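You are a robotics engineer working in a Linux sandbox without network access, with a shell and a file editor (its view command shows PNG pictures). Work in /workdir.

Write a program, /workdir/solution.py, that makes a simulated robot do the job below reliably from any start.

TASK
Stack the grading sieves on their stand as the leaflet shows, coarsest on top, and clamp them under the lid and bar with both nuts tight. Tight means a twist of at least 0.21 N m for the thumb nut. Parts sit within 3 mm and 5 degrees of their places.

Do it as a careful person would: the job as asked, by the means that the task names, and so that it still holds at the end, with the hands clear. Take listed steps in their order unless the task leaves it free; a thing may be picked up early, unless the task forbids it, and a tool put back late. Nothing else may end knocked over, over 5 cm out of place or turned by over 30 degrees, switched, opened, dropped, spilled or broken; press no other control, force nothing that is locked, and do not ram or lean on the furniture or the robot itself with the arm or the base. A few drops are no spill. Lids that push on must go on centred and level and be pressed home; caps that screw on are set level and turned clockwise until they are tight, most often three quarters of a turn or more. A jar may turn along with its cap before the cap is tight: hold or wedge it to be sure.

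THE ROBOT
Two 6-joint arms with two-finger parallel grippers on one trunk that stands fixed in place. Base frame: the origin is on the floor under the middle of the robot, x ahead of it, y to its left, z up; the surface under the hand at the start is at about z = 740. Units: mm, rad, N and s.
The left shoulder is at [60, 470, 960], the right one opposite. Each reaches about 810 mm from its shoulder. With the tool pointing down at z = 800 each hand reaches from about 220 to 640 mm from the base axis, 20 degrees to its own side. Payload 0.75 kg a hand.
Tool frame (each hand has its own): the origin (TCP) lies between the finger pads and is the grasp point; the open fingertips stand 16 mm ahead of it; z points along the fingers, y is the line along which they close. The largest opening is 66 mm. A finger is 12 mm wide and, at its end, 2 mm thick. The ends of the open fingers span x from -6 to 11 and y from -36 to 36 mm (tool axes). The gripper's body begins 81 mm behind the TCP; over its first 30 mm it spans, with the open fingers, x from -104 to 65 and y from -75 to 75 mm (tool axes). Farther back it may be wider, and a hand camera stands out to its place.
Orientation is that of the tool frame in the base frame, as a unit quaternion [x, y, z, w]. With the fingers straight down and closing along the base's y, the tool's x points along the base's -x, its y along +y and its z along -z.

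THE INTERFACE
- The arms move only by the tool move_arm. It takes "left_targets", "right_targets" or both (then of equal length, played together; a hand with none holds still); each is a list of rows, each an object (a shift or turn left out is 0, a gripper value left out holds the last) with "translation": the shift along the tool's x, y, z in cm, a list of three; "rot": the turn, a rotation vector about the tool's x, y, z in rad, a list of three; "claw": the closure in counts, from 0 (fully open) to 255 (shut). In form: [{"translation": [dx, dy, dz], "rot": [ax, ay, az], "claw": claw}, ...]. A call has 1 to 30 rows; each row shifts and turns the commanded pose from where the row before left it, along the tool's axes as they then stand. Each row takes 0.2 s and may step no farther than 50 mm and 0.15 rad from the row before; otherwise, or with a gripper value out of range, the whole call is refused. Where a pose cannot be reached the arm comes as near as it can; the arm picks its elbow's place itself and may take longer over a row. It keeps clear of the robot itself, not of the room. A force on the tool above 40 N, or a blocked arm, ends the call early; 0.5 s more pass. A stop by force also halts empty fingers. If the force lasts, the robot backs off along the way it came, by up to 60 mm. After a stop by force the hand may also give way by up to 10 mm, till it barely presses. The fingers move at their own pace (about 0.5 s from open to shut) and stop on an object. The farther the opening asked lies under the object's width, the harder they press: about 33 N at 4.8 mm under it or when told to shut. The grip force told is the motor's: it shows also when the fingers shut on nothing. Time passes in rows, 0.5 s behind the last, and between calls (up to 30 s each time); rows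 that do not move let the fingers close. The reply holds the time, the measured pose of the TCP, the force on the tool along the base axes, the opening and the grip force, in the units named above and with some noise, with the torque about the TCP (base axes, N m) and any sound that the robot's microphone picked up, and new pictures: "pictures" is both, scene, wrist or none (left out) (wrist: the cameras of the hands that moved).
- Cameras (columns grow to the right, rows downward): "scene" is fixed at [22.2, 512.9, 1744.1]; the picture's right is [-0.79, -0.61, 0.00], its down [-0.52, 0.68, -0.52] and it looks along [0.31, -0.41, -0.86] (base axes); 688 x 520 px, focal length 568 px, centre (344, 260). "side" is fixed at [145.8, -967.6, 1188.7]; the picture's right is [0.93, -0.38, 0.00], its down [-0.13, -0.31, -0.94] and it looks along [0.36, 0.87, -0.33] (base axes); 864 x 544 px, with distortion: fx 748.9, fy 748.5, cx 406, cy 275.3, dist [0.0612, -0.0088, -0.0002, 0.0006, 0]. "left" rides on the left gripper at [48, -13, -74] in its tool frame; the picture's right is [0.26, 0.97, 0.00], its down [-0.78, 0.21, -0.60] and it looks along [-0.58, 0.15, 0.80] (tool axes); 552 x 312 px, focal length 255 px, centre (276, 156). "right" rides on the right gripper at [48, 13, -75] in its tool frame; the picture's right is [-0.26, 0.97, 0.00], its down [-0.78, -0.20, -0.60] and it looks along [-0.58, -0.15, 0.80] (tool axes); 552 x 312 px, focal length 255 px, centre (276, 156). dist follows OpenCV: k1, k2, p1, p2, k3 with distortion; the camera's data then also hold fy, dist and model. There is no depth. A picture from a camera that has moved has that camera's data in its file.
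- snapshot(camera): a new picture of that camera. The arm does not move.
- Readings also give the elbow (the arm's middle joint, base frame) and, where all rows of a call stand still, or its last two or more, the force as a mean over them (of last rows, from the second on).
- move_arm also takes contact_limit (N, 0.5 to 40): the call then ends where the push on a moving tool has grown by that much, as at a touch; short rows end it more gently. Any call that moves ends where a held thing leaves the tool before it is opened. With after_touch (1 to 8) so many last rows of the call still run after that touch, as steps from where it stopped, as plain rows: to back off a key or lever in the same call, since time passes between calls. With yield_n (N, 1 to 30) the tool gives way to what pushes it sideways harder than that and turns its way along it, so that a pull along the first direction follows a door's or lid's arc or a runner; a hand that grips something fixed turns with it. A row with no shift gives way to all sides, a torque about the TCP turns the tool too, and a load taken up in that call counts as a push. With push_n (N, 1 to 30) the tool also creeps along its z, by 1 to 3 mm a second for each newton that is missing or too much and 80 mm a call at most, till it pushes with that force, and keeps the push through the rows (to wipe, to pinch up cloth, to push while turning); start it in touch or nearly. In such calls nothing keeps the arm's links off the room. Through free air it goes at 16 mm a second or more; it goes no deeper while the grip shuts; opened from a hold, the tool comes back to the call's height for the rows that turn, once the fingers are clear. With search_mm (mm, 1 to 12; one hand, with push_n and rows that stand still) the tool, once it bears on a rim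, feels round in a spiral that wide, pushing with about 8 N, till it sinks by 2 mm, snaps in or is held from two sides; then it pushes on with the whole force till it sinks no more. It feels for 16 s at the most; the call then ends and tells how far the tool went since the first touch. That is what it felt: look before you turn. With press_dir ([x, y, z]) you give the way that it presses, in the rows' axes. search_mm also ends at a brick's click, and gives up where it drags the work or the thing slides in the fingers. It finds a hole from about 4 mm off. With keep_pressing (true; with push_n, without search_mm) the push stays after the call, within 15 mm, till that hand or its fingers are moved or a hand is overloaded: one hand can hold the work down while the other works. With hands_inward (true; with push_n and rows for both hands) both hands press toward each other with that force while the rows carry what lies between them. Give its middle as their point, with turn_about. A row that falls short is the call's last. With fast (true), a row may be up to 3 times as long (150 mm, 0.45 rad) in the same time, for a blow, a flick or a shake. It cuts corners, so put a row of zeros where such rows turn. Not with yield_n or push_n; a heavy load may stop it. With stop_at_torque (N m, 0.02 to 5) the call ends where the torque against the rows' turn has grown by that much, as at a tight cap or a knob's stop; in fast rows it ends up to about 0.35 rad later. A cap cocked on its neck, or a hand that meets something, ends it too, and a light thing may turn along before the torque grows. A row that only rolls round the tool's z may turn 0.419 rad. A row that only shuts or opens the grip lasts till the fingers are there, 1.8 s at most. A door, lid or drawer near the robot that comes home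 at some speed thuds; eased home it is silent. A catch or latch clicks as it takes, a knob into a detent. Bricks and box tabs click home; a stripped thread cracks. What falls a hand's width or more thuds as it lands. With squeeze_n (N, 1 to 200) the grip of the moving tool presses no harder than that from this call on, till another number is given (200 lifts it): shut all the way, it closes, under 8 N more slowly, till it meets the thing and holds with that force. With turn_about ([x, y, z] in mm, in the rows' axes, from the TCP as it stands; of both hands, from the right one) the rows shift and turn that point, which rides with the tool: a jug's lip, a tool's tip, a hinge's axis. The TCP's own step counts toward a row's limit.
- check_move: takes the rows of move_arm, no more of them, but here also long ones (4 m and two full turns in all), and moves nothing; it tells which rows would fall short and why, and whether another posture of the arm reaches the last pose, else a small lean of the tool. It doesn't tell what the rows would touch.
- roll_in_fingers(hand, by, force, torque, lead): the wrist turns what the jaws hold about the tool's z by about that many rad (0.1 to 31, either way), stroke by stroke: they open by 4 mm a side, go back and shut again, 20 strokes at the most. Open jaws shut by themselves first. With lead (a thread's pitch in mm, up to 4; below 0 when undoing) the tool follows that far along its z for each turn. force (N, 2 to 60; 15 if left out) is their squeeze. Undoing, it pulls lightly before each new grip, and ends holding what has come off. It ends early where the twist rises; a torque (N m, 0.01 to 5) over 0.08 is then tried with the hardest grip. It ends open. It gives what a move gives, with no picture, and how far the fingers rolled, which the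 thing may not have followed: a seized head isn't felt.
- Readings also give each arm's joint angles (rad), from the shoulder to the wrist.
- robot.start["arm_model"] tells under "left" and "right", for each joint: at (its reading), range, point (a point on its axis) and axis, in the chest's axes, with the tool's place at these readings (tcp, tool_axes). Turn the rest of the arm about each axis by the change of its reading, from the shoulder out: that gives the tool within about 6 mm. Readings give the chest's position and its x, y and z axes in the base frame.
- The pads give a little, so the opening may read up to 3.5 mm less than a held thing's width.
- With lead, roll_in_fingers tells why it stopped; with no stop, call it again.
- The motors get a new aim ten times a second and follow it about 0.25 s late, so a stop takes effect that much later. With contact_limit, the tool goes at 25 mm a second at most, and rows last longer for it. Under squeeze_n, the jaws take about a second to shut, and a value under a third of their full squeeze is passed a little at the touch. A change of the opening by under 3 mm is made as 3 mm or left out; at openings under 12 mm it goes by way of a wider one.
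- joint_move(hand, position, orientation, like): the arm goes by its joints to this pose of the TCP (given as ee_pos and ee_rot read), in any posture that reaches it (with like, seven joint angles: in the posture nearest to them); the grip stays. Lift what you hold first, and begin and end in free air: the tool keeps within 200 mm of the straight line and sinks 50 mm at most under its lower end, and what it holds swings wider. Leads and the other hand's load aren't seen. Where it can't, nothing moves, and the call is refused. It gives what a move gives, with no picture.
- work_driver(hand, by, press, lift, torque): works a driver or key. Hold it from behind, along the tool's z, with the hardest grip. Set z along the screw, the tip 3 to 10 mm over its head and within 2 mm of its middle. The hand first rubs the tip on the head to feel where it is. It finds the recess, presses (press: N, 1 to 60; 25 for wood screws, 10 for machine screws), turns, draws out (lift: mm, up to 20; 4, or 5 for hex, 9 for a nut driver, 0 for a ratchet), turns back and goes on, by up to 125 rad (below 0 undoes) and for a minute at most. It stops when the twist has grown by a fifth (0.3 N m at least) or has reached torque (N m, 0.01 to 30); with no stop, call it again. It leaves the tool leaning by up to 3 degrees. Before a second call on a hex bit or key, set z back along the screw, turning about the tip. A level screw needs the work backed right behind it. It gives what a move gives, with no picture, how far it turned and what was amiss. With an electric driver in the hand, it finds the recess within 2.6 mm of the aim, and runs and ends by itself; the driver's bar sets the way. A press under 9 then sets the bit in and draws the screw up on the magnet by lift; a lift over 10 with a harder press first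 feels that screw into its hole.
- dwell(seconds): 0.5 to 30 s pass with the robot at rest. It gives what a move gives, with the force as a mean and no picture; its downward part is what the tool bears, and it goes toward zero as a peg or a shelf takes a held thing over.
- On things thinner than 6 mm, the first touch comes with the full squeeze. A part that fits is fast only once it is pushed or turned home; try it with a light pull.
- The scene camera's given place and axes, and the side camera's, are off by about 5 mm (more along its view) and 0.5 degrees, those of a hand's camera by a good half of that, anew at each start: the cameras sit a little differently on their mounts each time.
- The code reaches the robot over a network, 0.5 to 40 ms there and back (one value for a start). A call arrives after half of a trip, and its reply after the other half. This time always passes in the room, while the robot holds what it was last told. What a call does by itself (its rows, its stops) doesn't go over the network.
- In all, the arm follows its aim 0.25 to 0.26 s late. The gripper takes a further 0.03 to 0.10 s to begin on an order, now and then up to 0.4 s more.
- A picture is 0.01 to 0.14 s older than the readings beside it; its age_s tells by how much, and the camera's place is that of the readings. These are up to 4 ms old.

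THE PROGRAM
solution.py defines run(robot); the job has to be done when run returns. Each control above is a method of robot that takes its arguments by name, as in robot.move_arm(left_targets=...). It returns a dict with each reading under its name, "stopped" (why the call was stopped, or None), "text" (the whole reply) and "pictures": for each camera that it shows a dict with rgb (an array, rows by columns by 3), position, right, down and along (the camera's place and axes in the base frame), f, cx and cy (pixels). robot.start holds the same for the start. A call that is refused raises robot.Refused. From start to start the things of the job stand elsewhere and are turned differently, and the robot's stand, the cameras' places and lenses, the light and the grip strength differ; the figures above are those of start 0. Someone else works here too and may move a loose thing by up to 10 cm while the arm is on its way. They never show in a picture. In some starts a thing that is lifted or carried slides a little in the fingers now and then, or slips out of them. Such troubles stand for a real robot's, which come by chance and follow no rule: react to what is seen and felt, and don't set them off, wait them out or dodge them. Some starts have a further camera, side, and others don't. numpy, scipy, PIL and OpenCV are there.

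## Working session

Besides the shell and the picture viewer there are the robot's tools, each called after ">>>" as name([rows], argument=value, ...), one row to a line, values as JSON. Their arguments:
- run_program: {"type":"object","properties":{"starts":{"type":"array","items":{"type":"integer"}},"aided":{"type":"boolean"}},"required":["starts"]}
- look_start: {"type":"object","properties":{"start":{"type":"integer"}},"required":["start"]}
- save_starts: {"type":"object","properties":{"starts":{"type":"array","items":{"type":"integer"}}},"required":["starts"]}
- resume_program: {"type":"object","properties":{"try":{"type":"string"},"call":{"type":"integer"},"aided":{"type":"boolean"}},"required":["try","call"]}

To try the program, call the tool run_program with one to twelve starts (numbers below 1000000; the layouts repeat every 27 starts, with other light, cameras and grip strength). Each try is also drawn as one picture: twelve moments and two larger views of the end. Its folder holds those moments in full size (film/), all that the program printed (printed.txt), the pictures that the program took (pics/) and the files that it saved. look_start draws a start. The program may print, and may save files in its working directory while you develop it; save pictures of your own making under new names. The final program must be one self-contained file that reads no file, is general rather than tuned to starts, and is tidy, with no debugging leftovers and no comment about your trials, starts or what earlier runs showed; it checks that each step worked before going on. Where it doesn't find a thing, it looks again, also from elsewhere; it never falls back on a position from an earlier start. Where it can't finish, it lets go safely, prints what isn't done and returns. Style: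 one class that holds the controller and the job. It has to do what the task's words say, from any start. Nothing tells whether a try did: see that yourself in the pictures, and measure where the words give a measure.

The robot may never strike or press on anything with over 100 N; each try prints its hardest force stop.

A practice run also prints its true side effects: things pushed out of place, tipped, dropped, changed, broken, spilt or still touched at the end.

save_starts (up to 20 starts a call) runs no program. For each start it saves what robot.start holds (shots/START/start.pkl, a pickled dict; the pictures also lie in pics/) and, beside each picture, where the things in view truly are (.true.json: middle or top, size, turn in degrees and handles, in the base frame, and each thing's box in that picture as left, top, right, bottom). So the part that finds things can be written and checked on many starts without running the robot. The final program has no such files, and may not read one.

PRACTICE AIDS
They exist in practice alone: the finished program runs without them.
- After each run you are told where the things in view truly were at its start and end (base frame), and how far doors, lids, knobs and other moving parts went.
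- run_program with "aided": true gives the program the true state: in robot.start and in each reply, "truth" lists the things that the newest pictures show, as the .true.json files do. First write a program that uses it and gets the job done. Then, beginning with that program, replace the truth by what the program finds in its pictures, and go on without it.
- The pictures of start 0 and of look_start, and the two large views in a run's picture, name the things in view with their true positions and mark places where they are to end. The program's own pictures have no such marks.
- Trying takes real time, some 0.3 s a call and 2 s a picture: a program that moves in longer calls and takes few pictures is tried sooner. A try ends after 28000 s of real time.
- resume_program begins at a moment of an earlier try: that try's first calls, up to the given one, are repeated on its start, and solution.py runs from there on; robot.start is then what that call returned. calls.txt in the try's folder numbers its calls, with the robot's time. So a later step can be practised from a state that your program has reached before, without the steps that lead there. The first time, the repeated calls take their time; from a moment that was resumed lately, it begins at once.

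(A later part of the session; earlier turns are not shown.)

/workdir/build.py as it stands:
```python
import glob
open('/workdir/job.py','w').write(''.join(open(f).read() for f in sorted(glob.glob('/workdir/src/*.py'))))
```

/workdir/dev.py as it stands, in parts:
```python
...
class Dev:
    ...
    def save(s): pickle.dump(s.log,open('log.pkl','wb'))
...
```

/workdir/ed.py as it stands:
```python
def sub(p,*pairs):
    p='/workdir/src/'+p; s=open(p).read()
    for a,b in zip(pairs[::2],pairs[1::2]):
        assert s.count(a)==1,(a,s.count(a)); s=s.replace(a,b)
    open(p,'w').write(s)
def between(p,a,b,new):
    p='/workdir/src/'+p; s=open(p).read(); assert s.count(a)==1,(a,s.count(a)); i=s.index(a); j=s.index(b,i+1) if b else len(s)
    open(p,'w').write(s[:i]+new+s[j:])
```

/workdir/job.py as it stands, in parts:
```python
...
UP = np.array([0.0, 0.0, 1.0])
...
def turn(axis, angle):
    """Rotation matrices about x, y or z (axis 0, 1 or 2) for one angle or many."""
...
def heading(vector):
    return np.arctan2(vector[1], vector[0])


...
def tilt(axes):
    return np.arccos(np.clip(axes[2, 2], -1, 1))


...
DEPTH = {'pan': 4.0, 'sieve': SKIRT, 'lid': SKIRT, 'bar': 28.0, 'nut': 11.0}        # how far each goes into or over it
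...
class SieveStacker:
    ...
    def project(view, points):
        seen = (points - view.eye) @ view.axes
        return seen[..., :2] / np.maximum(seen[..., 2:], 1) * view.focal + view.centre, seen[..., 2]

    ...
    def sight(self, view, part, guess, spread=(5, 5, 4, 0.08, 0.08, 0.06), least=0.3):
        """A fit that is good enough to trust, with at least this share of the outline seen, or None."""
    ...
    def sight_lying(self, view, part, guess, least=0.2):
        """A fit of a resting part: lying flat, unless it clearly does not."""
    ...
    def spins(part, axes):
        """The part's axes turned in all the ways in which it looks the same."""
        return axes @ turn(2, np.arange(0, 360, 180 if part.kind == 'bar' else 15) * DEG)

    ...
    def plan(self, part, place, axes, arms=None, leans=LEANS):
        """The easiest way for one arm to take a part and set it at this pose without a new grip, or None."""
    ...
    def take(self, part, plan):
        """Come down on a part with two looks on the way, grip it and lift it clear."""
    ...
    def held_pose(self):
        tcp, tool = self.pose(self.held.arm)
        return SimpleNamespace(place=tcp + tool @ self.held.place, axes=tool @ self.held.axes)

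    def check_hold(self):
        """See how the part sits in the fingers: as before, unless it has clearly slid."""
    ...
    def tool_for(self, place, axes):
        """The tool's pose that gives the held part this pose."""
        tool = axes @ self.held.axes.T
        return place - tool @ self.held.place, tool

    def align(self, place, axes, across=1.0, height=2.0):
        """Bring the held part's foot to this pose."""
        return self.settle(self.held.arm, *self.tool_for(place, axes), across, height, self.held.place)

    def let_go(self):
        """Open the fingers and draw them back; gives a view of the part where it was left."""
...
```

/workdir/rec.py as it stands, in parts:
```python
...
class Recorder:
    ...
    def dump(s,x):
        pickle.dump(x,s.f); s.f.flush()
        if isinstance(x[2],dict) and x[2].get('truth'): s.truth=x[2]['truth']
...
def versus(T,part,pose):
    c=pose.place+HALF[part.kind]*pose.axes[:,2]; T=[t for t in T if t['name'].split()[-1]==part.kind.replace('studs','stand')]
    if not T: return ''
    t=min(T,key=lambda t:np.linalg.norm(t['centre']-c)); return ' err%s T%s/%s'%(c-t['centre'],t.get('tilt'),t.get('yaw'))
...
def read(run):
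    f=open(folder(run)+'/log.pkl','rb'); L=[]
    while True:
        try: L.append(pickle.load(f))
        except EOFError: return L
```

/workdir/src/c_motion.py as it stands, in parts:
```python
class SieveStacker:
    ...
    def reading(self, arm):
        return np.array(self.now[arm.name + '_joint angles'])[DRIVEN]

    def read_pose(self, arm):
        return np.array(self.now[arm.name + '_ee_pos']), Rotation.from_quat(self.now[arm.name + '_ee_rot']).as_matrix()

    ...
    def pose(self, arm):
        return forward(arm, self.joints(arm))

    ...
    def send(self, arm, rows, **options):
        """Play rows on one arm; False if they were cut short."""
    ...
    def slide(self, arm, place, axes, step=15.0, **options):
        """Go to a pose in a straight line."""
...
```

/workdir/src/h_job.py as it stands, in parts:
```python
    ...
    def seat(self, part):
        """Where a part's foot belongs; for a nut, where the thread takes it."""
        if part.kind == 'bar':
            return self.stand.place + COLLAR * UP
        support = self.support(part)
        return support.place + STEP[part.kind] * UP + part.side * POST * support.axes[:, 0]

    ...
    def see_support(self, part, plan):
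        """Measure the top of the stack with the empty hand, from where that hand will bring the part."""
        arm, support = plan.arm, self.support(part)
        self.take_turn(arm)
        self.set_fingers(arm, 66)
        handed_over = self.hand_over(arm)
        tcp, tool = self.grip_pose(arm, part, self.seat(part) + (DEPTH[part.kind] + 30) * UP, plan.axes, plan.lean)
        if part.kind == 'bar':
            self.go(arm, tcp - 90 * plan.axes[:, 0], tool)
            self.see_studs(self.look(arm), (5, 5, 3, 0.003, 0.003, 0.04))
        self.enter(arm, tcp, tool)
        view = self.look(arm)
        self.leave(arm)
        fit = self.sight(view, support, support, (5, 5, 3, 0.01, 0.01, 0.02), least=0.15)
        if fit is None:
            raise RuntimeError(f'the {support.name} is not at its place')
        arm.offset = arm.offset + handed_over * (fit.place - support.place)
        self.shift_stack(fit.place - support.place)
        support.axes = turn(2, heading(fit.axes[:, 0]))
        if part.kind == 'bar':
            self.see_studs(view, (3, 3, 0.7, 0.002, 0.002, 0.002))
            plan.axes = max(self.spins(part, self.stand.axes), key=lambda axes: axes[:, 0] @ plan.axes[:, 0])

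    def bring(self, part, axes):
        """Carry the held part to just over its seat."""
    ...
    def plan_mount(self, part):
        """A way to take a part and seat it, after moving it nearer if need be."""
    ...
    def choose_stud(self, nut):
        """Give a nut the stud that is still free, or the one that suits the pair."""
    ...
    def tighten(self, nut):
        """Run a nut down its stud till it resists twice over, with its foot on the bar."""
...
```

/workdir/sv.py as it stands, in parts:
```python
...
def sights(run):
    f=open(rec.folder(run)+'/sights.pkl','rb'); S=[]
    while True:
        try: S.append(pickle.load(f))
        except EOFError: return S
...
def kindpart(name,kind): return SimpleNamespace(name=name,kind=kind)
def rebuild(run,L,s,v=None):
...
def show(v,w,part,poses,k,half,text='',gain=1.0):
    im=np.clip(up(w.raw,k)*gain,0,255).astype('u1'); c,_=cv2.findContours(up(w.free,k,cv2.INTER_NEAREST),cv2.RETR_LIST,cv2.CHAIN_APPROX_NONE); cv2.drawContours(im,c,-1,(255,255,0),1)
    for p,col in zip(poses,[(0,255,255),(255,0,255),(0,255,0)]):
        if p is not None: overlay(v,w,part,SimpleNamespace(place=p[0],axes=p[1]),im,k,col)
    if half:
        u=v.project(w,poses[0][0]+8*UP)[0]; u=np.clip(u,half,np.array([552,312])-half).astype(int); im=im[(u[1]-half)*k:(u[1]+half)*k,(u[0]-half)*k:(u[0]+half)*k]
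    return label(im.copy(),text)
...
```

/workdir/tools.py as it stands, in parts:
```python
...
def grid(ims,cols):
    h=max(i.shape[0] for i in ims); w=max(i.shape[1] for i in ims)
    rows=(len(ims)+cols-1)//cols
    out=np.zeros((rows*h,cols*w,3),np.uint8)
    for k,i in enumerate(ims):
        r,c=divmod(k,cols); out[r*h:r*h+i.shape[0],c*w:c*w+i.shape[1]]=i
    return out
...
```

```bash
cd /workdir; cat > t18.py <<'E'
"refit logged sights: run spread call:name[:dx,dy,dz] ..."
from sv import *
run=sys.argv[1]; L=rec.read(run); S=sights(run); ims=[]; v=None
for a in sys.argv[3:]:
    n,name,*d=a.split(':'); s=[s for s in S if s[0]==int(n) and name in s[1]][0]
    v,w=rebuild(run,L,s,v); part=kindpart(*s[1:3]); g=SimpleNamespace(place=s[6][0]+(eval(d[0]) if d else 0),axes=s[6][1])
    f=v.sight(w,part,g,eval(sys.argv[2]),least=.1)
    print(n,'NONE' if not f else '%s tilt %.1f m%.2f s%.2f sd%s'%(f.place,tilt(f.axes)/DEG,f.match,f.share,np.sqrt(np.diag(f.doubt))*[1,1,1,57,57,57])+rec.versus(w.truth,part,f))
    ims.append(show(v,w,part,[(g.place,g.axes),f and (f.place,f.axes)],2,0,n))
save('a',grid(ims,2))
E
python t18.py 018 '(5,5,3,.01,.01,.02)' 581:bar 581:bar:0,-6,4 576:bar 454:bar 452:bar 467:bar 464:bar 554:bar 573:bar 536:bar
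```

```text
581 [409.2   2.8 935.7] tilt 0.2 m0.75 s0.42 sd[0.4 0.2 0.9 0.5 0.6 0.2] err[ 1.2 -0.2 -5.3] T0/-100.0
581 [403.8   1.6 946.8] tilt 0.2 m0.77 s0.39 sd[0.3 0.2 0.8 0.5 0.6 0.2] err[-4.2 -1.4  5.8] T0/-100.0
576 [406.6   8.2 936.9] tilt 0.1 m0.90 s0.59 sd[0.2 1.1 0.4 0.4 0.6 0.1] err[-1.4  5.2 -4.1] T0/-100.0
454 [ 359.7 -302.9  752.8] tilt 0.1 m0.99 s0.68 sd[0.1 1.2 0.4 0.4 0.5 0.1] err[ 0.7  3.1 -2.2] T0/-88.0
452 [ 359.5 -302.1  752.8] tilt 0.1 m1.00 s0.68 sd[0.1 1.3 0.7 0.5 0.6 0.1] err[ 0.5  3.9 -2.2] T0/-88.0
467 [407.8   6.2 966.3] tilt 0.5 m0.70 s0.26 sd[0.3 2.  0.4 0.4 0.6 0.2] err[-2.1  3.2 -3.7] T1/-98.0
464 [324.4  13.9 987. ] tilt 0.2 m0.68 s0.25 sd[0.4 2.  0.4 0.4 0.6 0.2] err[-1.6  2.9 -3. ] T0/-98.0
554 [404.1   5.8 968. ] tilt 0.6 m0.81 s0.32 sd[0.4 1.7 0.4 0.4 0.6 0.2] err[-1.9  1.9 -3. ] T1/-100.0
573 [406.7   6.7 937.1] tilt 0.3 m0.83 s0.32 sd[0.4 1.8 0.4 0.4 0.5 0.2] err[-1.3  3.7 -3.9] T0/-100.0
536 [ 487.7 -229.9  747.3] tilt 0.1 m1.00 s0.69 sd[1.  0.6 0.4 0.5 0.4 0.1] err[ 0.7  3.1 -0.7] T0/-151.0
```

```bash
cd /workdir; cat > /tmp/e.py <<'E'
import sys; sys.path.insert(0,'/workdir')
from ed import *
sub('h_job.py',"(5, 5, 3, 0.01, 0.01, 0.02), least=0.15)","(5, 5, 0.3 if part.kind == 'nut' else 3, 0.005, 0.005, 0.02), least=0.15)")
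E
python /tmp/e.py; python build.py
cat > solution.py <<'E'
import sys; sys.path.insert(0,'/workdir')
import rec, numpy as np, time, pickle
def do(j,m):
    R=j.robot; UP=m.UP
    for a in j.arms: a.offset=np.zeros(3)
    j.arms[0].offset=np.array([0,-5.5,3.]); j.observer=j.arms[1]
    def true(k,near): 
        T=[t for t in R.truth if t['name'].endswith(k)]
        if not T: return None
        t=min(T,key=lambda t:np.linalg.norm(t['centre']-near)); return t['centre'],t['tilt'],t['yaw']
    def sync(arm):
        arm.aim,arm.sent,arm.sense=j.reading(arm),j.read_pose(arm),np.zeros(6)
    def trial(part,axes,off,first=False,**kw):
        arm=j.held.arm; seat=j.seat(part); d=m.DEPTH[part.kind]
        j.align(seat+off+(d+4)*UP,axes,1.0); j.check_hold(); a=true(part.kind,seat); t0=j.now['t']; r0=time.time()
        j.send(arm,[m.STILL]*2,press_dir=list(-j.pose(arm)[1][2]),**kw); txt=j.now['text'].split('chest axes')[1].split('\n',1)[-1]; F=j.now[arm.name+'_ft_force']; dt=j.now['t']-t0; dr=time.time()-r0
        p1=j.read_pose(arm)[0]; j.check_hold()
        print(part.kind,off,'from',a,'to',true(part.kind,seat),'stand',true('stand',seat),'dt %.0f real %.0f'%(dt,dr),F,'over %.1f'%(j.held_pose().place[2]-seat[2]),txt[:260 if first else 150],flush=True)
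        return j.held_pose().place[2]-seat[2]
    def back(part,axes):
        arm=j.held.arm; sync(arm); p=j.held_pose().place; j.slide(arm,*j.tool_for(p*[1,1,0]+(j.seat(part)[2]+m.DEPTH[part.kind]+14)*UP,axes),6.0)
        print('   lifted to %.1f'%(j.held_pose().place[2]-j.seat(part)[2]-m.DEPTH[part.kind]),j.held_pose().place-p)
        j.now=R.joint_move(hand=arm.name,position=list(arm.sent[0]),like=list(np.insert(arm.aim,2,0)),orientation=list(m.Rotation.from_matrix(arm.sent[1]).as_quat()))
    def series(part,axes,offs):
        for k,off in enumerate(offs):
            o=trial(part,axes,np.array(off,float),k==0,push_n=5,search_mm=5)
            if k>=len(offs)-2 and o<m.DEPTH[part.kind]-6: break
            back(part,axes)
        sync(j.held.arm); arm=j.held.arm
        j.slide(arm,*j.tool_for(j.held_pose().place*[1,1,0]+(j.seat(part)[2]-1)*UP,axes),4.0)
        fit=j.sight_lying(j.let_go(),part,part); print('released',true(part.kind,j.seat(part)),fit and fit.place-j.seat(part))
        part.place,part.axes,part.seated=j.seat(part),m.turn(2,m.heading((fit or part).axes[:,0])),True
        pickle.dump({k:v for k,v in vars(j).items() if k not in('robot','now')},open('state_%d.pkl'%R.n,'wb'))
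    bar=j.layers[-1]; axes=max(j.spins(bar,j.stand.axes),key=lambda a:a[:,0]@j.held_pose().axes[:,0])
    series(bar,axes,[(0,0,0),(3,-2,0),(-3,-3,0),(0,-6,0),(0,-2.5,0),(0,-2,0)])
    for nut,offs in zip(j.nuts,([(0,0,0),(3,0,0),(-2,3,0),(0,-3.5,0),(0,0,0),(0,0,0)],[(0,0,0)]*2)):
        j.choose_stud(nut); plan=j.plan_mount(nut); j.see_support(nut,plan); j.take(nut,plan); j.bring(nut,plan.axes)
        series(nut,plan.axes,offs); j.tighten(nut)
def run(robot): rec.run(robot,do,('018',466))
E
```

```text
(no output)
```

>>> resume_program(try="018_start0", call=466, aided=true)

```text
start 0: the program ran to its end; ended at 946 s after 81 calls; force stops 0; side effects: sieve nut0 is still touched; picture: runs/019_start0/film.png
truly, at the start (base frame, mm): sieve stand middle [564.0, 32.0, 854.0], turned -87.0 degrees; catch pan middle [457.0, -235.0, 762.0], turned -88.0 degrees; grading sieve middle [368.0, 417.0, 762.0], turned -130.0 degrees; grading sieve middle [461.0, -371.0, 762.0], turned -88.0 degrees; grading sieve middle [648.0, 413.0, 762.0], turned 162.0 degrees; grading sieve middle [403.0, -69.0, 754.0], turned -35.0 degrees; grading sieve middle [468.0, 258.0, 762.0], turned -89.0 degrees; grading sieve middle [603.0, 260.0, 762.0], turned -89.0 degrees; sieve lid middle [646.0, -412.0, 760.0], turned 40.0 degrees; clamp bar middle [359.0, -306.0, 760.0], turned -88.0 degrees; thumb nut middle [443.0, 108.0, 748.0], turned -97.0 degrees; thumb nut middle [428.0, 38.0, 748.0], turned -37.0 degrees; parts board middle [494.0, -302.0, 747.0], turned -88.0 degrees; parts board middle [502.0, 327.0, 744.0], turned -89.0 degrees
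truly, at the end (base frame, mm): sieve stand middle [410.0, 1.0, 854.0], turned -98.0 degrees; catch pan middle [410.0, 1.0, 774.0], turned 6.0 degrees; grading sieve middle [411.0, 1.0, 796.0], turned 121.0 degrees; grading sieve middle [411.0, 0.0, 818.0], turned 7.0 degrees; grading sieve middle [411.0, 0.0, 840.0], turned 158.0 degrees; grading sieve middle [412.0, 0.0, 862.0], turned 29.0 degrees; grading sieve middle [412.0, 0.0, 884.0], turned 161.0 degrees; grading sieve middle [413.0, 0.0, 906.0], turned -105.0 degrees; sieve lid middle [413.0, 0.0, 927.0], turned 121.0 degrees; clamp bar middle [410.0, 1.0, 946.0], turned -98.0 degrees; thumb nut middle [433.0, 69.0, 973.0], turned -156.0 degrees; thumb nut middle [378.0, 206.0, 756.0], turned 28.0 degrees; parts board middle [502.0, 327.0, 744.0], turned -89.0 degrees; parts board middle [494.0, -302.0, 747.0], turned -88.0 degrees; leaflet middle [798.0, 13.0, 873.0], turned -94.0 degrees
([416.0, -5.0, 974.0], 0, -98.0) stand ([410.0, 1.0, 854.0], 0, -98.0) dt 17 real 52 [5.2, 4.6, 7.0] over 29.7 : [[1.0, 0.0, 0.0001], [0.0, 1.0, 0.0], [-0.0001, 0.0, 1.0]]
   lifted to 15.7 [-6.9  3.  14.1]
bar [-3. -3.  0.] from ([407.0, 2.0, 976.0], 2, -98.0) to ([409.0, 1.0, 952.0], 4, -98.0) stand ([410.0, 1.0, 854.0], 0, -98.0) dt 8 real 33 [2.7, 3.1, 3.9] over 8.4 stopped in row 2 (right hand): it sank and bears again, or is held from two sides; the commanded pose is now the measured one
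   lifted to 23.3 [ 1.8 -0.5 42.8]
bar [ 0. -6.  0.] from ([410.0, -1.0, 974.0], 0, -98.0) to ([409.0, 0.0, 951.0], 1, -98.0) stand ([410.0, 1.0, 854.0], 0, -98.0) dt 19 real 119 [10.0, 13.3, 10.5] over 6.2 : [[1.0, 0.0, 0.0], [0.0, 1.0, -0.0001], [0.0, 0.0001, 1.0]]
   lifted to 14.7 [-0.1 -3.9 36.5]
bar [ 0.  -2.5  0. ] from ([411.0, 2.0, 978.0], 0, -98.0) to ([410.0, 2.0, 951.0], 1, -98.0) stand ([410.0, 1.0, 854.0], 0, -98.0) dt 16 real 61 [5.6, 7.1, 4.5] over 7.0 stopped in row 2 (right hand): it sank and bears again, or is held from two sides; the commanded pose is now the measured one
released ([410.0, 1.0, 946.0], 0, -98.0) [-0.5 -1.7  2.8]
nut [0. 0. 0.] from ([421.0, 73.0, 981.0], 2, -163.0) to ([420.0, 72.0, 966.0], 0, -161.0) stand ([410.0, 1.0, 854.0], 0, -98.0) dt 6 real 23 [11.9, -12.5, 8.8] over 0.8 stopped in row 2 (left hand): it sank and bears again, or is held from two sides; the commanded pose is now the measured one
   lifted to 24.4 [ 1.6  0.7 34.7]
nut [3. 0. 0.] from ([424.0, 72.0, 982.0], 2, -161.0) to ([433.0, 69.0, 973.0], 23, -156.0) stand ([410.0, 1.0, 854.0], 0, -98.0) dt 8 real 36 [9.2, -9.7, 5.7] over 6.4 stopped in row 2 (left hand): it sank and bears again, or is held from two sides; the commanded pose is now the measured one
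^^
  File "solution.py", line 38, in do
    series(nut,plan.axes,offs); j.tighten(nut)
    ~~~~~~^^^^^^^^^^^^^^^^^^^^
  File "solution.py", line 28, in series
    back(part,axes)
    ~~~~^^^^^^^^^^^
  File "solution.py", line 21, in back
    arm=j.held.arm; sync(arm); p=j.held_pose().place; j.slide(arm,*j.tool_for(p*[1,1,0]+(j.seat(part)[2]+m.DEPTH[part.kind]+14)*UP,axes),6.0)
                                                      ~~~~~~~^^^^^^^^^^^^^^^^^^^^^^^^^^^^^^^^^^^^^^^^^^^^^^^^^^^^^^^^^^^^^^^^^^^^^^^^^^^^^^^^
  File "/workdir/runs/019_start0/job.py", line 478, in slide
    raise RuntimeError(f'the {arm.name} arm cannot reach that far')
RuntimeError: the left arm cannot reach that far

real 545 s cpu 5 s
```

```bash
cd /workdir; head -5 runs/019_start0/printed.txt | cut -c1-300; python - <<'E'
import rec
L=rec.read('019')
for i,(n,k,r) in enumerate(L):
    if 'search_mm' in k: print(i,r['stopped'],'|',r['text'].split('chest axes')[1].split('\n')[1:], '|', r['text'].split('\n')[0][:200], [x for x in r if x not in L[0][2]])
E
```

```text
bar [0. 0. 0.] from ([410.0, 3.0, 975.0], 1, -98.0) to ([411.0, 1.0, 950.0], 1, -98.0) stand ([410.0, 1.0, 854.0], 0, -98.0) dt 6 real 26 [2.1, 3.5, 3.7] over 5.5 stopped in row 2 (right hand): it sank and bears again, or is held from two sides; the commanded pose is now the measured one
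   lifted to 22.7 [ 1.8 -0.5 45.2]
bar [ 3. -2.  0.] from ([413.0, 2.0, 974.0], 0, -98.0) to ([416.0, -5.0, 974.0], 0, -98.0) stand ([410.0, 1.0, 854.0], 0, -98.0) dt 17 real 52 [5.2, 4.6, 7.0] over 29.7 : [[1.0, 0.0, 0.0001], [0.0, 1.0, 0.0], [-0.0001, 0.0, 1.0]]
   lifted to 15.7 [-6.9  3.  14.1]
bar [-3. -3.  0.] from ([407.0, 2.0, 976.0], 2, -98.0) to ([409.0, 1.0, 952.0], 4, -98.0) stand ([410.0, 1.0, 854.0], 0, -98.0) dt 8 real 33 [2.7, 3.1, 3.9] over 8.4 stopped in row 2 (right hand): it sank and bears again, or is held from two sides; the commanded pose is now the measured one
2 stopped in row 2 (right hand): it sank and bears again, or is held from two sides; the commanded pose is now the measured one | ['stopped in row 2 (right hand): it sank and bears again, or is held from two sides; the commanded pose is now the measured one'] | t: 784.6 ['left_mean force', 'right_mean force', 'the right tool went since the first touch', 'stopped in row 2 (right hand)']
9 None | [] | t: 808.3 ['left_mean force', 'right_mean force', 'the right tool went since the first touch']
22 stopped in row 2 (right hand): it sank and bears again, or is held from two sides; the commanded pose is now the measured one | ['stopped in row 2 (right hand): it sank and bears again, or is held from two sides; the commanded pose is now the measured one'] | t: 826.9 ['left_mean force', 'right_mean force', 'the right tool went since the first touch', 'stopped in row 2 (right hand)']
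29 None | [] | t: 852.0 ['left_mean force', 'right_mean force', 'the right tool went since the first touch']
38 stopped in row 2 (right hand): it sank and bears again, or is held from two sides; the commanded pose is now the measured one | ['stopped in row 2 (right hand): it sank and bears again, or is held from two sides; the commanded pose is now the measured one'] | t: 875.8 ['left_mean force', 'right_mean force', 'the right tool went since the first touch', 'stopped in row 2 (right hand)']
73 stopped in row 2 (left hand): it sank and bears again, or is held from two sides; the commanded pose is now the measured one | ['stopped in row 2 (left hand): it sank and bears again, or is held from two sides; the commanded pose is now the measured one'] | t: 930.9 ['left_mean force', 'right_mean force', "left joints allow a turn about the tool's z of", 'the left tool went since the first touch', 'stopped in row 2 (left hand)']
80 stopped in row 2 (left hand): it sank and bears again, or is held from two sides; the commanded pose is now the measured one | ['stopped in row 2 (left hand): it sank and bears again, or is held from two sides; the commanded pose is now the measured one'] | t: 945.3 ['left_mean force', 'right_mean force', "left joints allow a turn about the tool's z of", 'the left tool went since the first touch', 'stopped in row 2 (left hand)']
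```

```bash
cd /workdir; python - <<'E'
import re
L=open('runs/018_start0/trace.txt').read().split('\n')
out=[]
for i,l in enumerate(L):
    n=int(l.split()[0]) if l.strip() else 0
    if n>444: break
    if 'see_support' in l:
        print(l.split('see_support')[1]); s=next(x for x in L[i:] if ' sight ' in x); print('   sup ',re.sub(r'd\[.*?\]','',s.split('sight')[1]))
    if ' lower ' in l and 'checkpoint' not in l:
        s=next(x for x in L[i:] if ' held ' in x); print('   ',s.split('held')[1]); s=next(x for x in L[i:] if ' settle ' in x); print('   ',s.split('settle')[1])
    if ' misfit ' in l:
        s=next(x for x in L[i::-1] if ' sight ' in x and 'NONE' not in x); print('   fit ',re.sub(r'd\[.*?\]','',s.split('sight')[1]))
E
```

```text
 pan plan(right lean 0 strain 1.1)
   sup   stand [409.4   2.1 737.5]  t0.9 y82.4 m0.70 s0.46 err[-0.9  2.9 -2. ] T0/-98.0
     [  1.6 -47.1  29.7] [ 0.  -1.1  0.1] w 1.2
     True 4 miss [-0.3  0.4  1.6] [-0.   0.1 -0.6] F [ 2.2  4.3 -4.2]
   fit   pan [411.2   3.7 761. ]  t3.6 y97.2 m0.60 s0.31 err[-1.7  1.4 -1.5] T3/6.0
   fit   pan [408.5   2.3 758.4]  t0.6 y97.1 m0.62 s0.32 err[-1.6  1.2 -1.1] T0/6.0
   fit   pan [408.7   2.2 759. ]  t0.4 y97.1 m0.83 s0.57 err[-1.3  1.1 -0.5] T0/6.0
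 purple plan(left lean 0 strain 0.0)
   sup   pan [409.7   2.7 757.5]  t0.1 y97.1 m0.74 s0.51 err[-0.3  1.7 -2. ] T0/6.0
     [ 3.4 46.6 30.2] [-0.3  0.2  0.4] w 2.0
     False 8 miss [ 0.3  0.9 -0.5] [ 0.5 -0.2  0.2] F [ 7.2 -9.2 -5.3]
   fit   purple [410.2   1.5 780. ]  t0.6 y-112.6 m0.56 s0.20 err[ 0.1  0.6 -2.5] T1/121.0
   fit   purple [410.4   1.5 780.2]  t0.5 y-112.6 m0.73 s0.47 err[-0.7  1.5 -1.3] T0/121.0
 blue plan(right lean 0 strain 0.0)
   sup   purple [409.4   2.1 781.5]  t0.5 y-112.6 m0.76 s0.64 err[-1.7  2.  -0. ] T0/121.0
     [  1.7 -47.4  30.3] [ 0.4 -0.7  0.3] w 1.2
     True 1 miss [ 0.4 -0.1  1.4] [-0.2  0.6 -0.5] F [0.2 1.3 3.3]
   fit   blue [409.6   3.5 802.9]  t0.1 y97.4 m0.59 s0.30 err[-1.5  1.6 -1.6] T0/6.0
   fit   blue [409.4   3.  803.2]  t0.2 y97.4 m0.69 s0.52 err[-1.6  1.9 -0.3] T0/6.0
 green plan(left lean 0 strain 0.0)
   sup   blue [410.2   2.3 801.9]  t0.6 y97.4 m0.66 s0.53 err[-0.8  1.1 -1.6] T0/6.0
     [ 3.  46.4 30. ] [-0.3 -0.5 -0.1] w 0.8
     True 1 miss [ 0.4 -0.5  1.7] [-0.  -0.2  0.2] F [-3.1  5.5  0.7]
   fit   green [411.2   1.1 822.7]  t0.4 y-112.4 m0.59 s0.22 err[-0.8  1.2 -2.8] T0/157.0
   fit   green [411.    1.3 823.2]  t0.0 y-112.4 m0.68 s0.44 err[-1.   1.3 -2.3] T0/158.0
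 yellow plan(right lean 0 strain 0.0)
   sup   green [409.7   1.6 825.2]  t0.6 y-112.4 m0.77 s0.66 err[-2.4  1.5 -0.3] T0/158.0
     [  1.8 -47.3  30.4] [ 0.3 -0.3 -0.2] w 1.2
     False 8 miss [ 1.  -0.8 -0.5] [-0.6  0.   0.2] F [ 2.7  2.3 -3.7]
   fit   yellow [408.4  -0.3 846. ]  t0.8 y97.3 m0.69 s0.36 err[-1.7  1.5 -1.5] T0/29.0
   fit   yellow [408.   -0.  846.7]  t0.6 y97.3 m0.73 s0.54 err[-2.1  1.9 -0.8] T0/29.0
 orange plan(left lean 0 strain 0.0)
   sup   yellow [410.5  -0.3 846.6]  t0.3 y97.3 m0.70 s0.58 err[ 0.5  1.6 -0.9] T0/29.0
     [ 1.2 46.4 28.4] [-0.3 -0.5  0.1] w 1.6
     False 8 miss [ 0.   0.1 -2.7] [-0.1  0.  -0.2] F [ 0.6 -2.1  2.5]
   fit   orange [410.3  -1.3 867.4]  t0.3 y-112.6 m0.47 s0.18 err[ 0.4  1.8 -2.1] T0/160.0
   fit   orange [410.9  -1.3 867.2]  t0.3 y-112.6 m0.62 s0.43 err[-0.2  1.7 -2.3] T0/160.0
 red plan(left lean 0 strain 0.0)
   sup   orange [411.8  -0.4 868.1]  t0.1 y-112.6 m0.59 s0.48 err[ 0.8  2.6 -1.4] T0/160.0
     [ 5.8 46.9 30.7] [-0.5 -0.1 -0.2] w 2.0
     True 4 miss [ 0.2 -0.6 -1.9] [ 0.3 -0.2  0.7] F [ 5.7 -8.3 -2. ]
   fit   red [412.3   0.5 890.2]  t0.2 y-142.8 m0.56 s0.18 err[ 0.2  1.5 -1.3] T1/-105.0
   fit   red [412.4  -0.3 889.5]  t0.8 y-142.8 m0.72 s0.43 err[ 0.6  0.7 -2. ] T0/-105.0
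 lid plan(right lean 20 strain 1.0)
   sup   red [410.5   1.3 890. ]  t0.3 y-142.8 m0.85 s0.64 err[-1.5  2.4 -1.5] T0/-105.0
     [ 7.2 -0.2 29.1] [ 0.4 20.5 -0.2] w 26.4
     True 2 miss [ 0.  -0.3 -1. ] [-0.2  0.1 -0.2] F [ 0.3 -0.8 -5.7]
   fit   lid [410.6   1.6 911.9]  t0.2 y82.7 m0.62 s0.31 err[-1.4  3.6 -2.6] T0/122.0
   fit   lid [411.4   2.4 911.6]  t1.5 y82.7 m0.81 s0.59 err[-1.7  3.1 -2.9] T0/122.0
 bar plan(right lean 20 strain 1.0)
   sup   studs [408.4   5.9 736.6]  t0.0 y82.4 m0.58 s0.58 err[-1.6  4.9 -2.9] T0/-98.0
```

```bash
cd /workdir; cat > /tmp/g.py <<'E'
import sys; sys.path.insert(0,'/workdir')
from sv import *
run='018'; L=rec.read(run); S=sights(run); v=None; ims=[]
for n,g in ((447,[410,2]),(449,[410,2]),(529,[406,5]),(531,[406,5])):
    s=[s for s in S if s[0]==n][0]; v,w=rebuild(run,L,s,v); R=[s for s in S if s[0]==n and s[1]=='studs'][0][7][1]
    for kind,z,sp in (('lid',912,(4,4,3,.002,.002,.01)),('studs',737,(4,4,3,.002,.002,.01))):
        part=kindpart(kind,kind); f=v.sight(w,part,SimpleNamespace(place=np.array(g+[z],float),axes=R),sp,least=.1)
        print(n,kind,f.place,'m%.2f s%.2f'%(f.match,f.share),np.sqrt(np.diag(f.doubt))[:3].round(2),rec.versus(w.truth,part,f))
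        if n<500:
            im=show(v,w,part,[None,(f.place,f.axes)],8,0)
            for p in ([f.place+[0,k*72,215] for k in (1,-1)] if kind=='studs' else [f.place+[0,0,10]]):
                u=(v.project(w,p)[0]*8).astype(int)
                if u[1]>0 and (kind=='studs' or n==447): ims.append(cv2.resize(im[max(u[1]-300,0):u[1]+300,u[0]-(300 if kind=='studs' else 500):u[0]+(300 if kind=='studs' else 500)],(600,600) if kind=='studs' else (1000,600))[:, :600])
save('a',grid(ims,2))
E
python /tmp/g.py
```

```text
447 lid [411.4   2.6 912.8] m0.90 s0.90 [0.1 0.3 0.3]  err[-1.6  3.6 -1.7] T0/122.0
447 studs [407.9   5.8 736.6] m0.61 s0.61 [0.2 0.9 0.8]  err[-2.2  4.8 -2.9] T0/-98.0
449 lid [412.3   2.6 911.6] m0.82 s0.55 [0.1 0.3 0.3]  err[-0.7  3.6 -2.9] T0/122.0
449 studs [407.3  -2.1 740.3] m0.77 s0.39 [0.8 1.3 1. ]  err[-2.7 -3.2  0.8] T0/-98.0
529 lid [408.6   4.6 912.5] m0.88 s0.82 [0.1 0.3 0.3]  err[-1.4  2.6 -2. ] T0/120.0
529 studs [405.5   6.5 737. ] m0.58 s0.58 [0.2 0.8 0.8]  err[-2.5  3.6 -2.5] T0/-100.0
531 lid [408.6   5.2 911.4] m0.80 s0.52 [0.1 0.3 0.3]  err[-1.4  3.2 -3.1] T0/120.0
531 studs [404.3   0.7 739.6] m0.66 s0.32 [0.8 1.3 1. ]  err[-3.7 -2.3  0.1] T0/-100.0
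```

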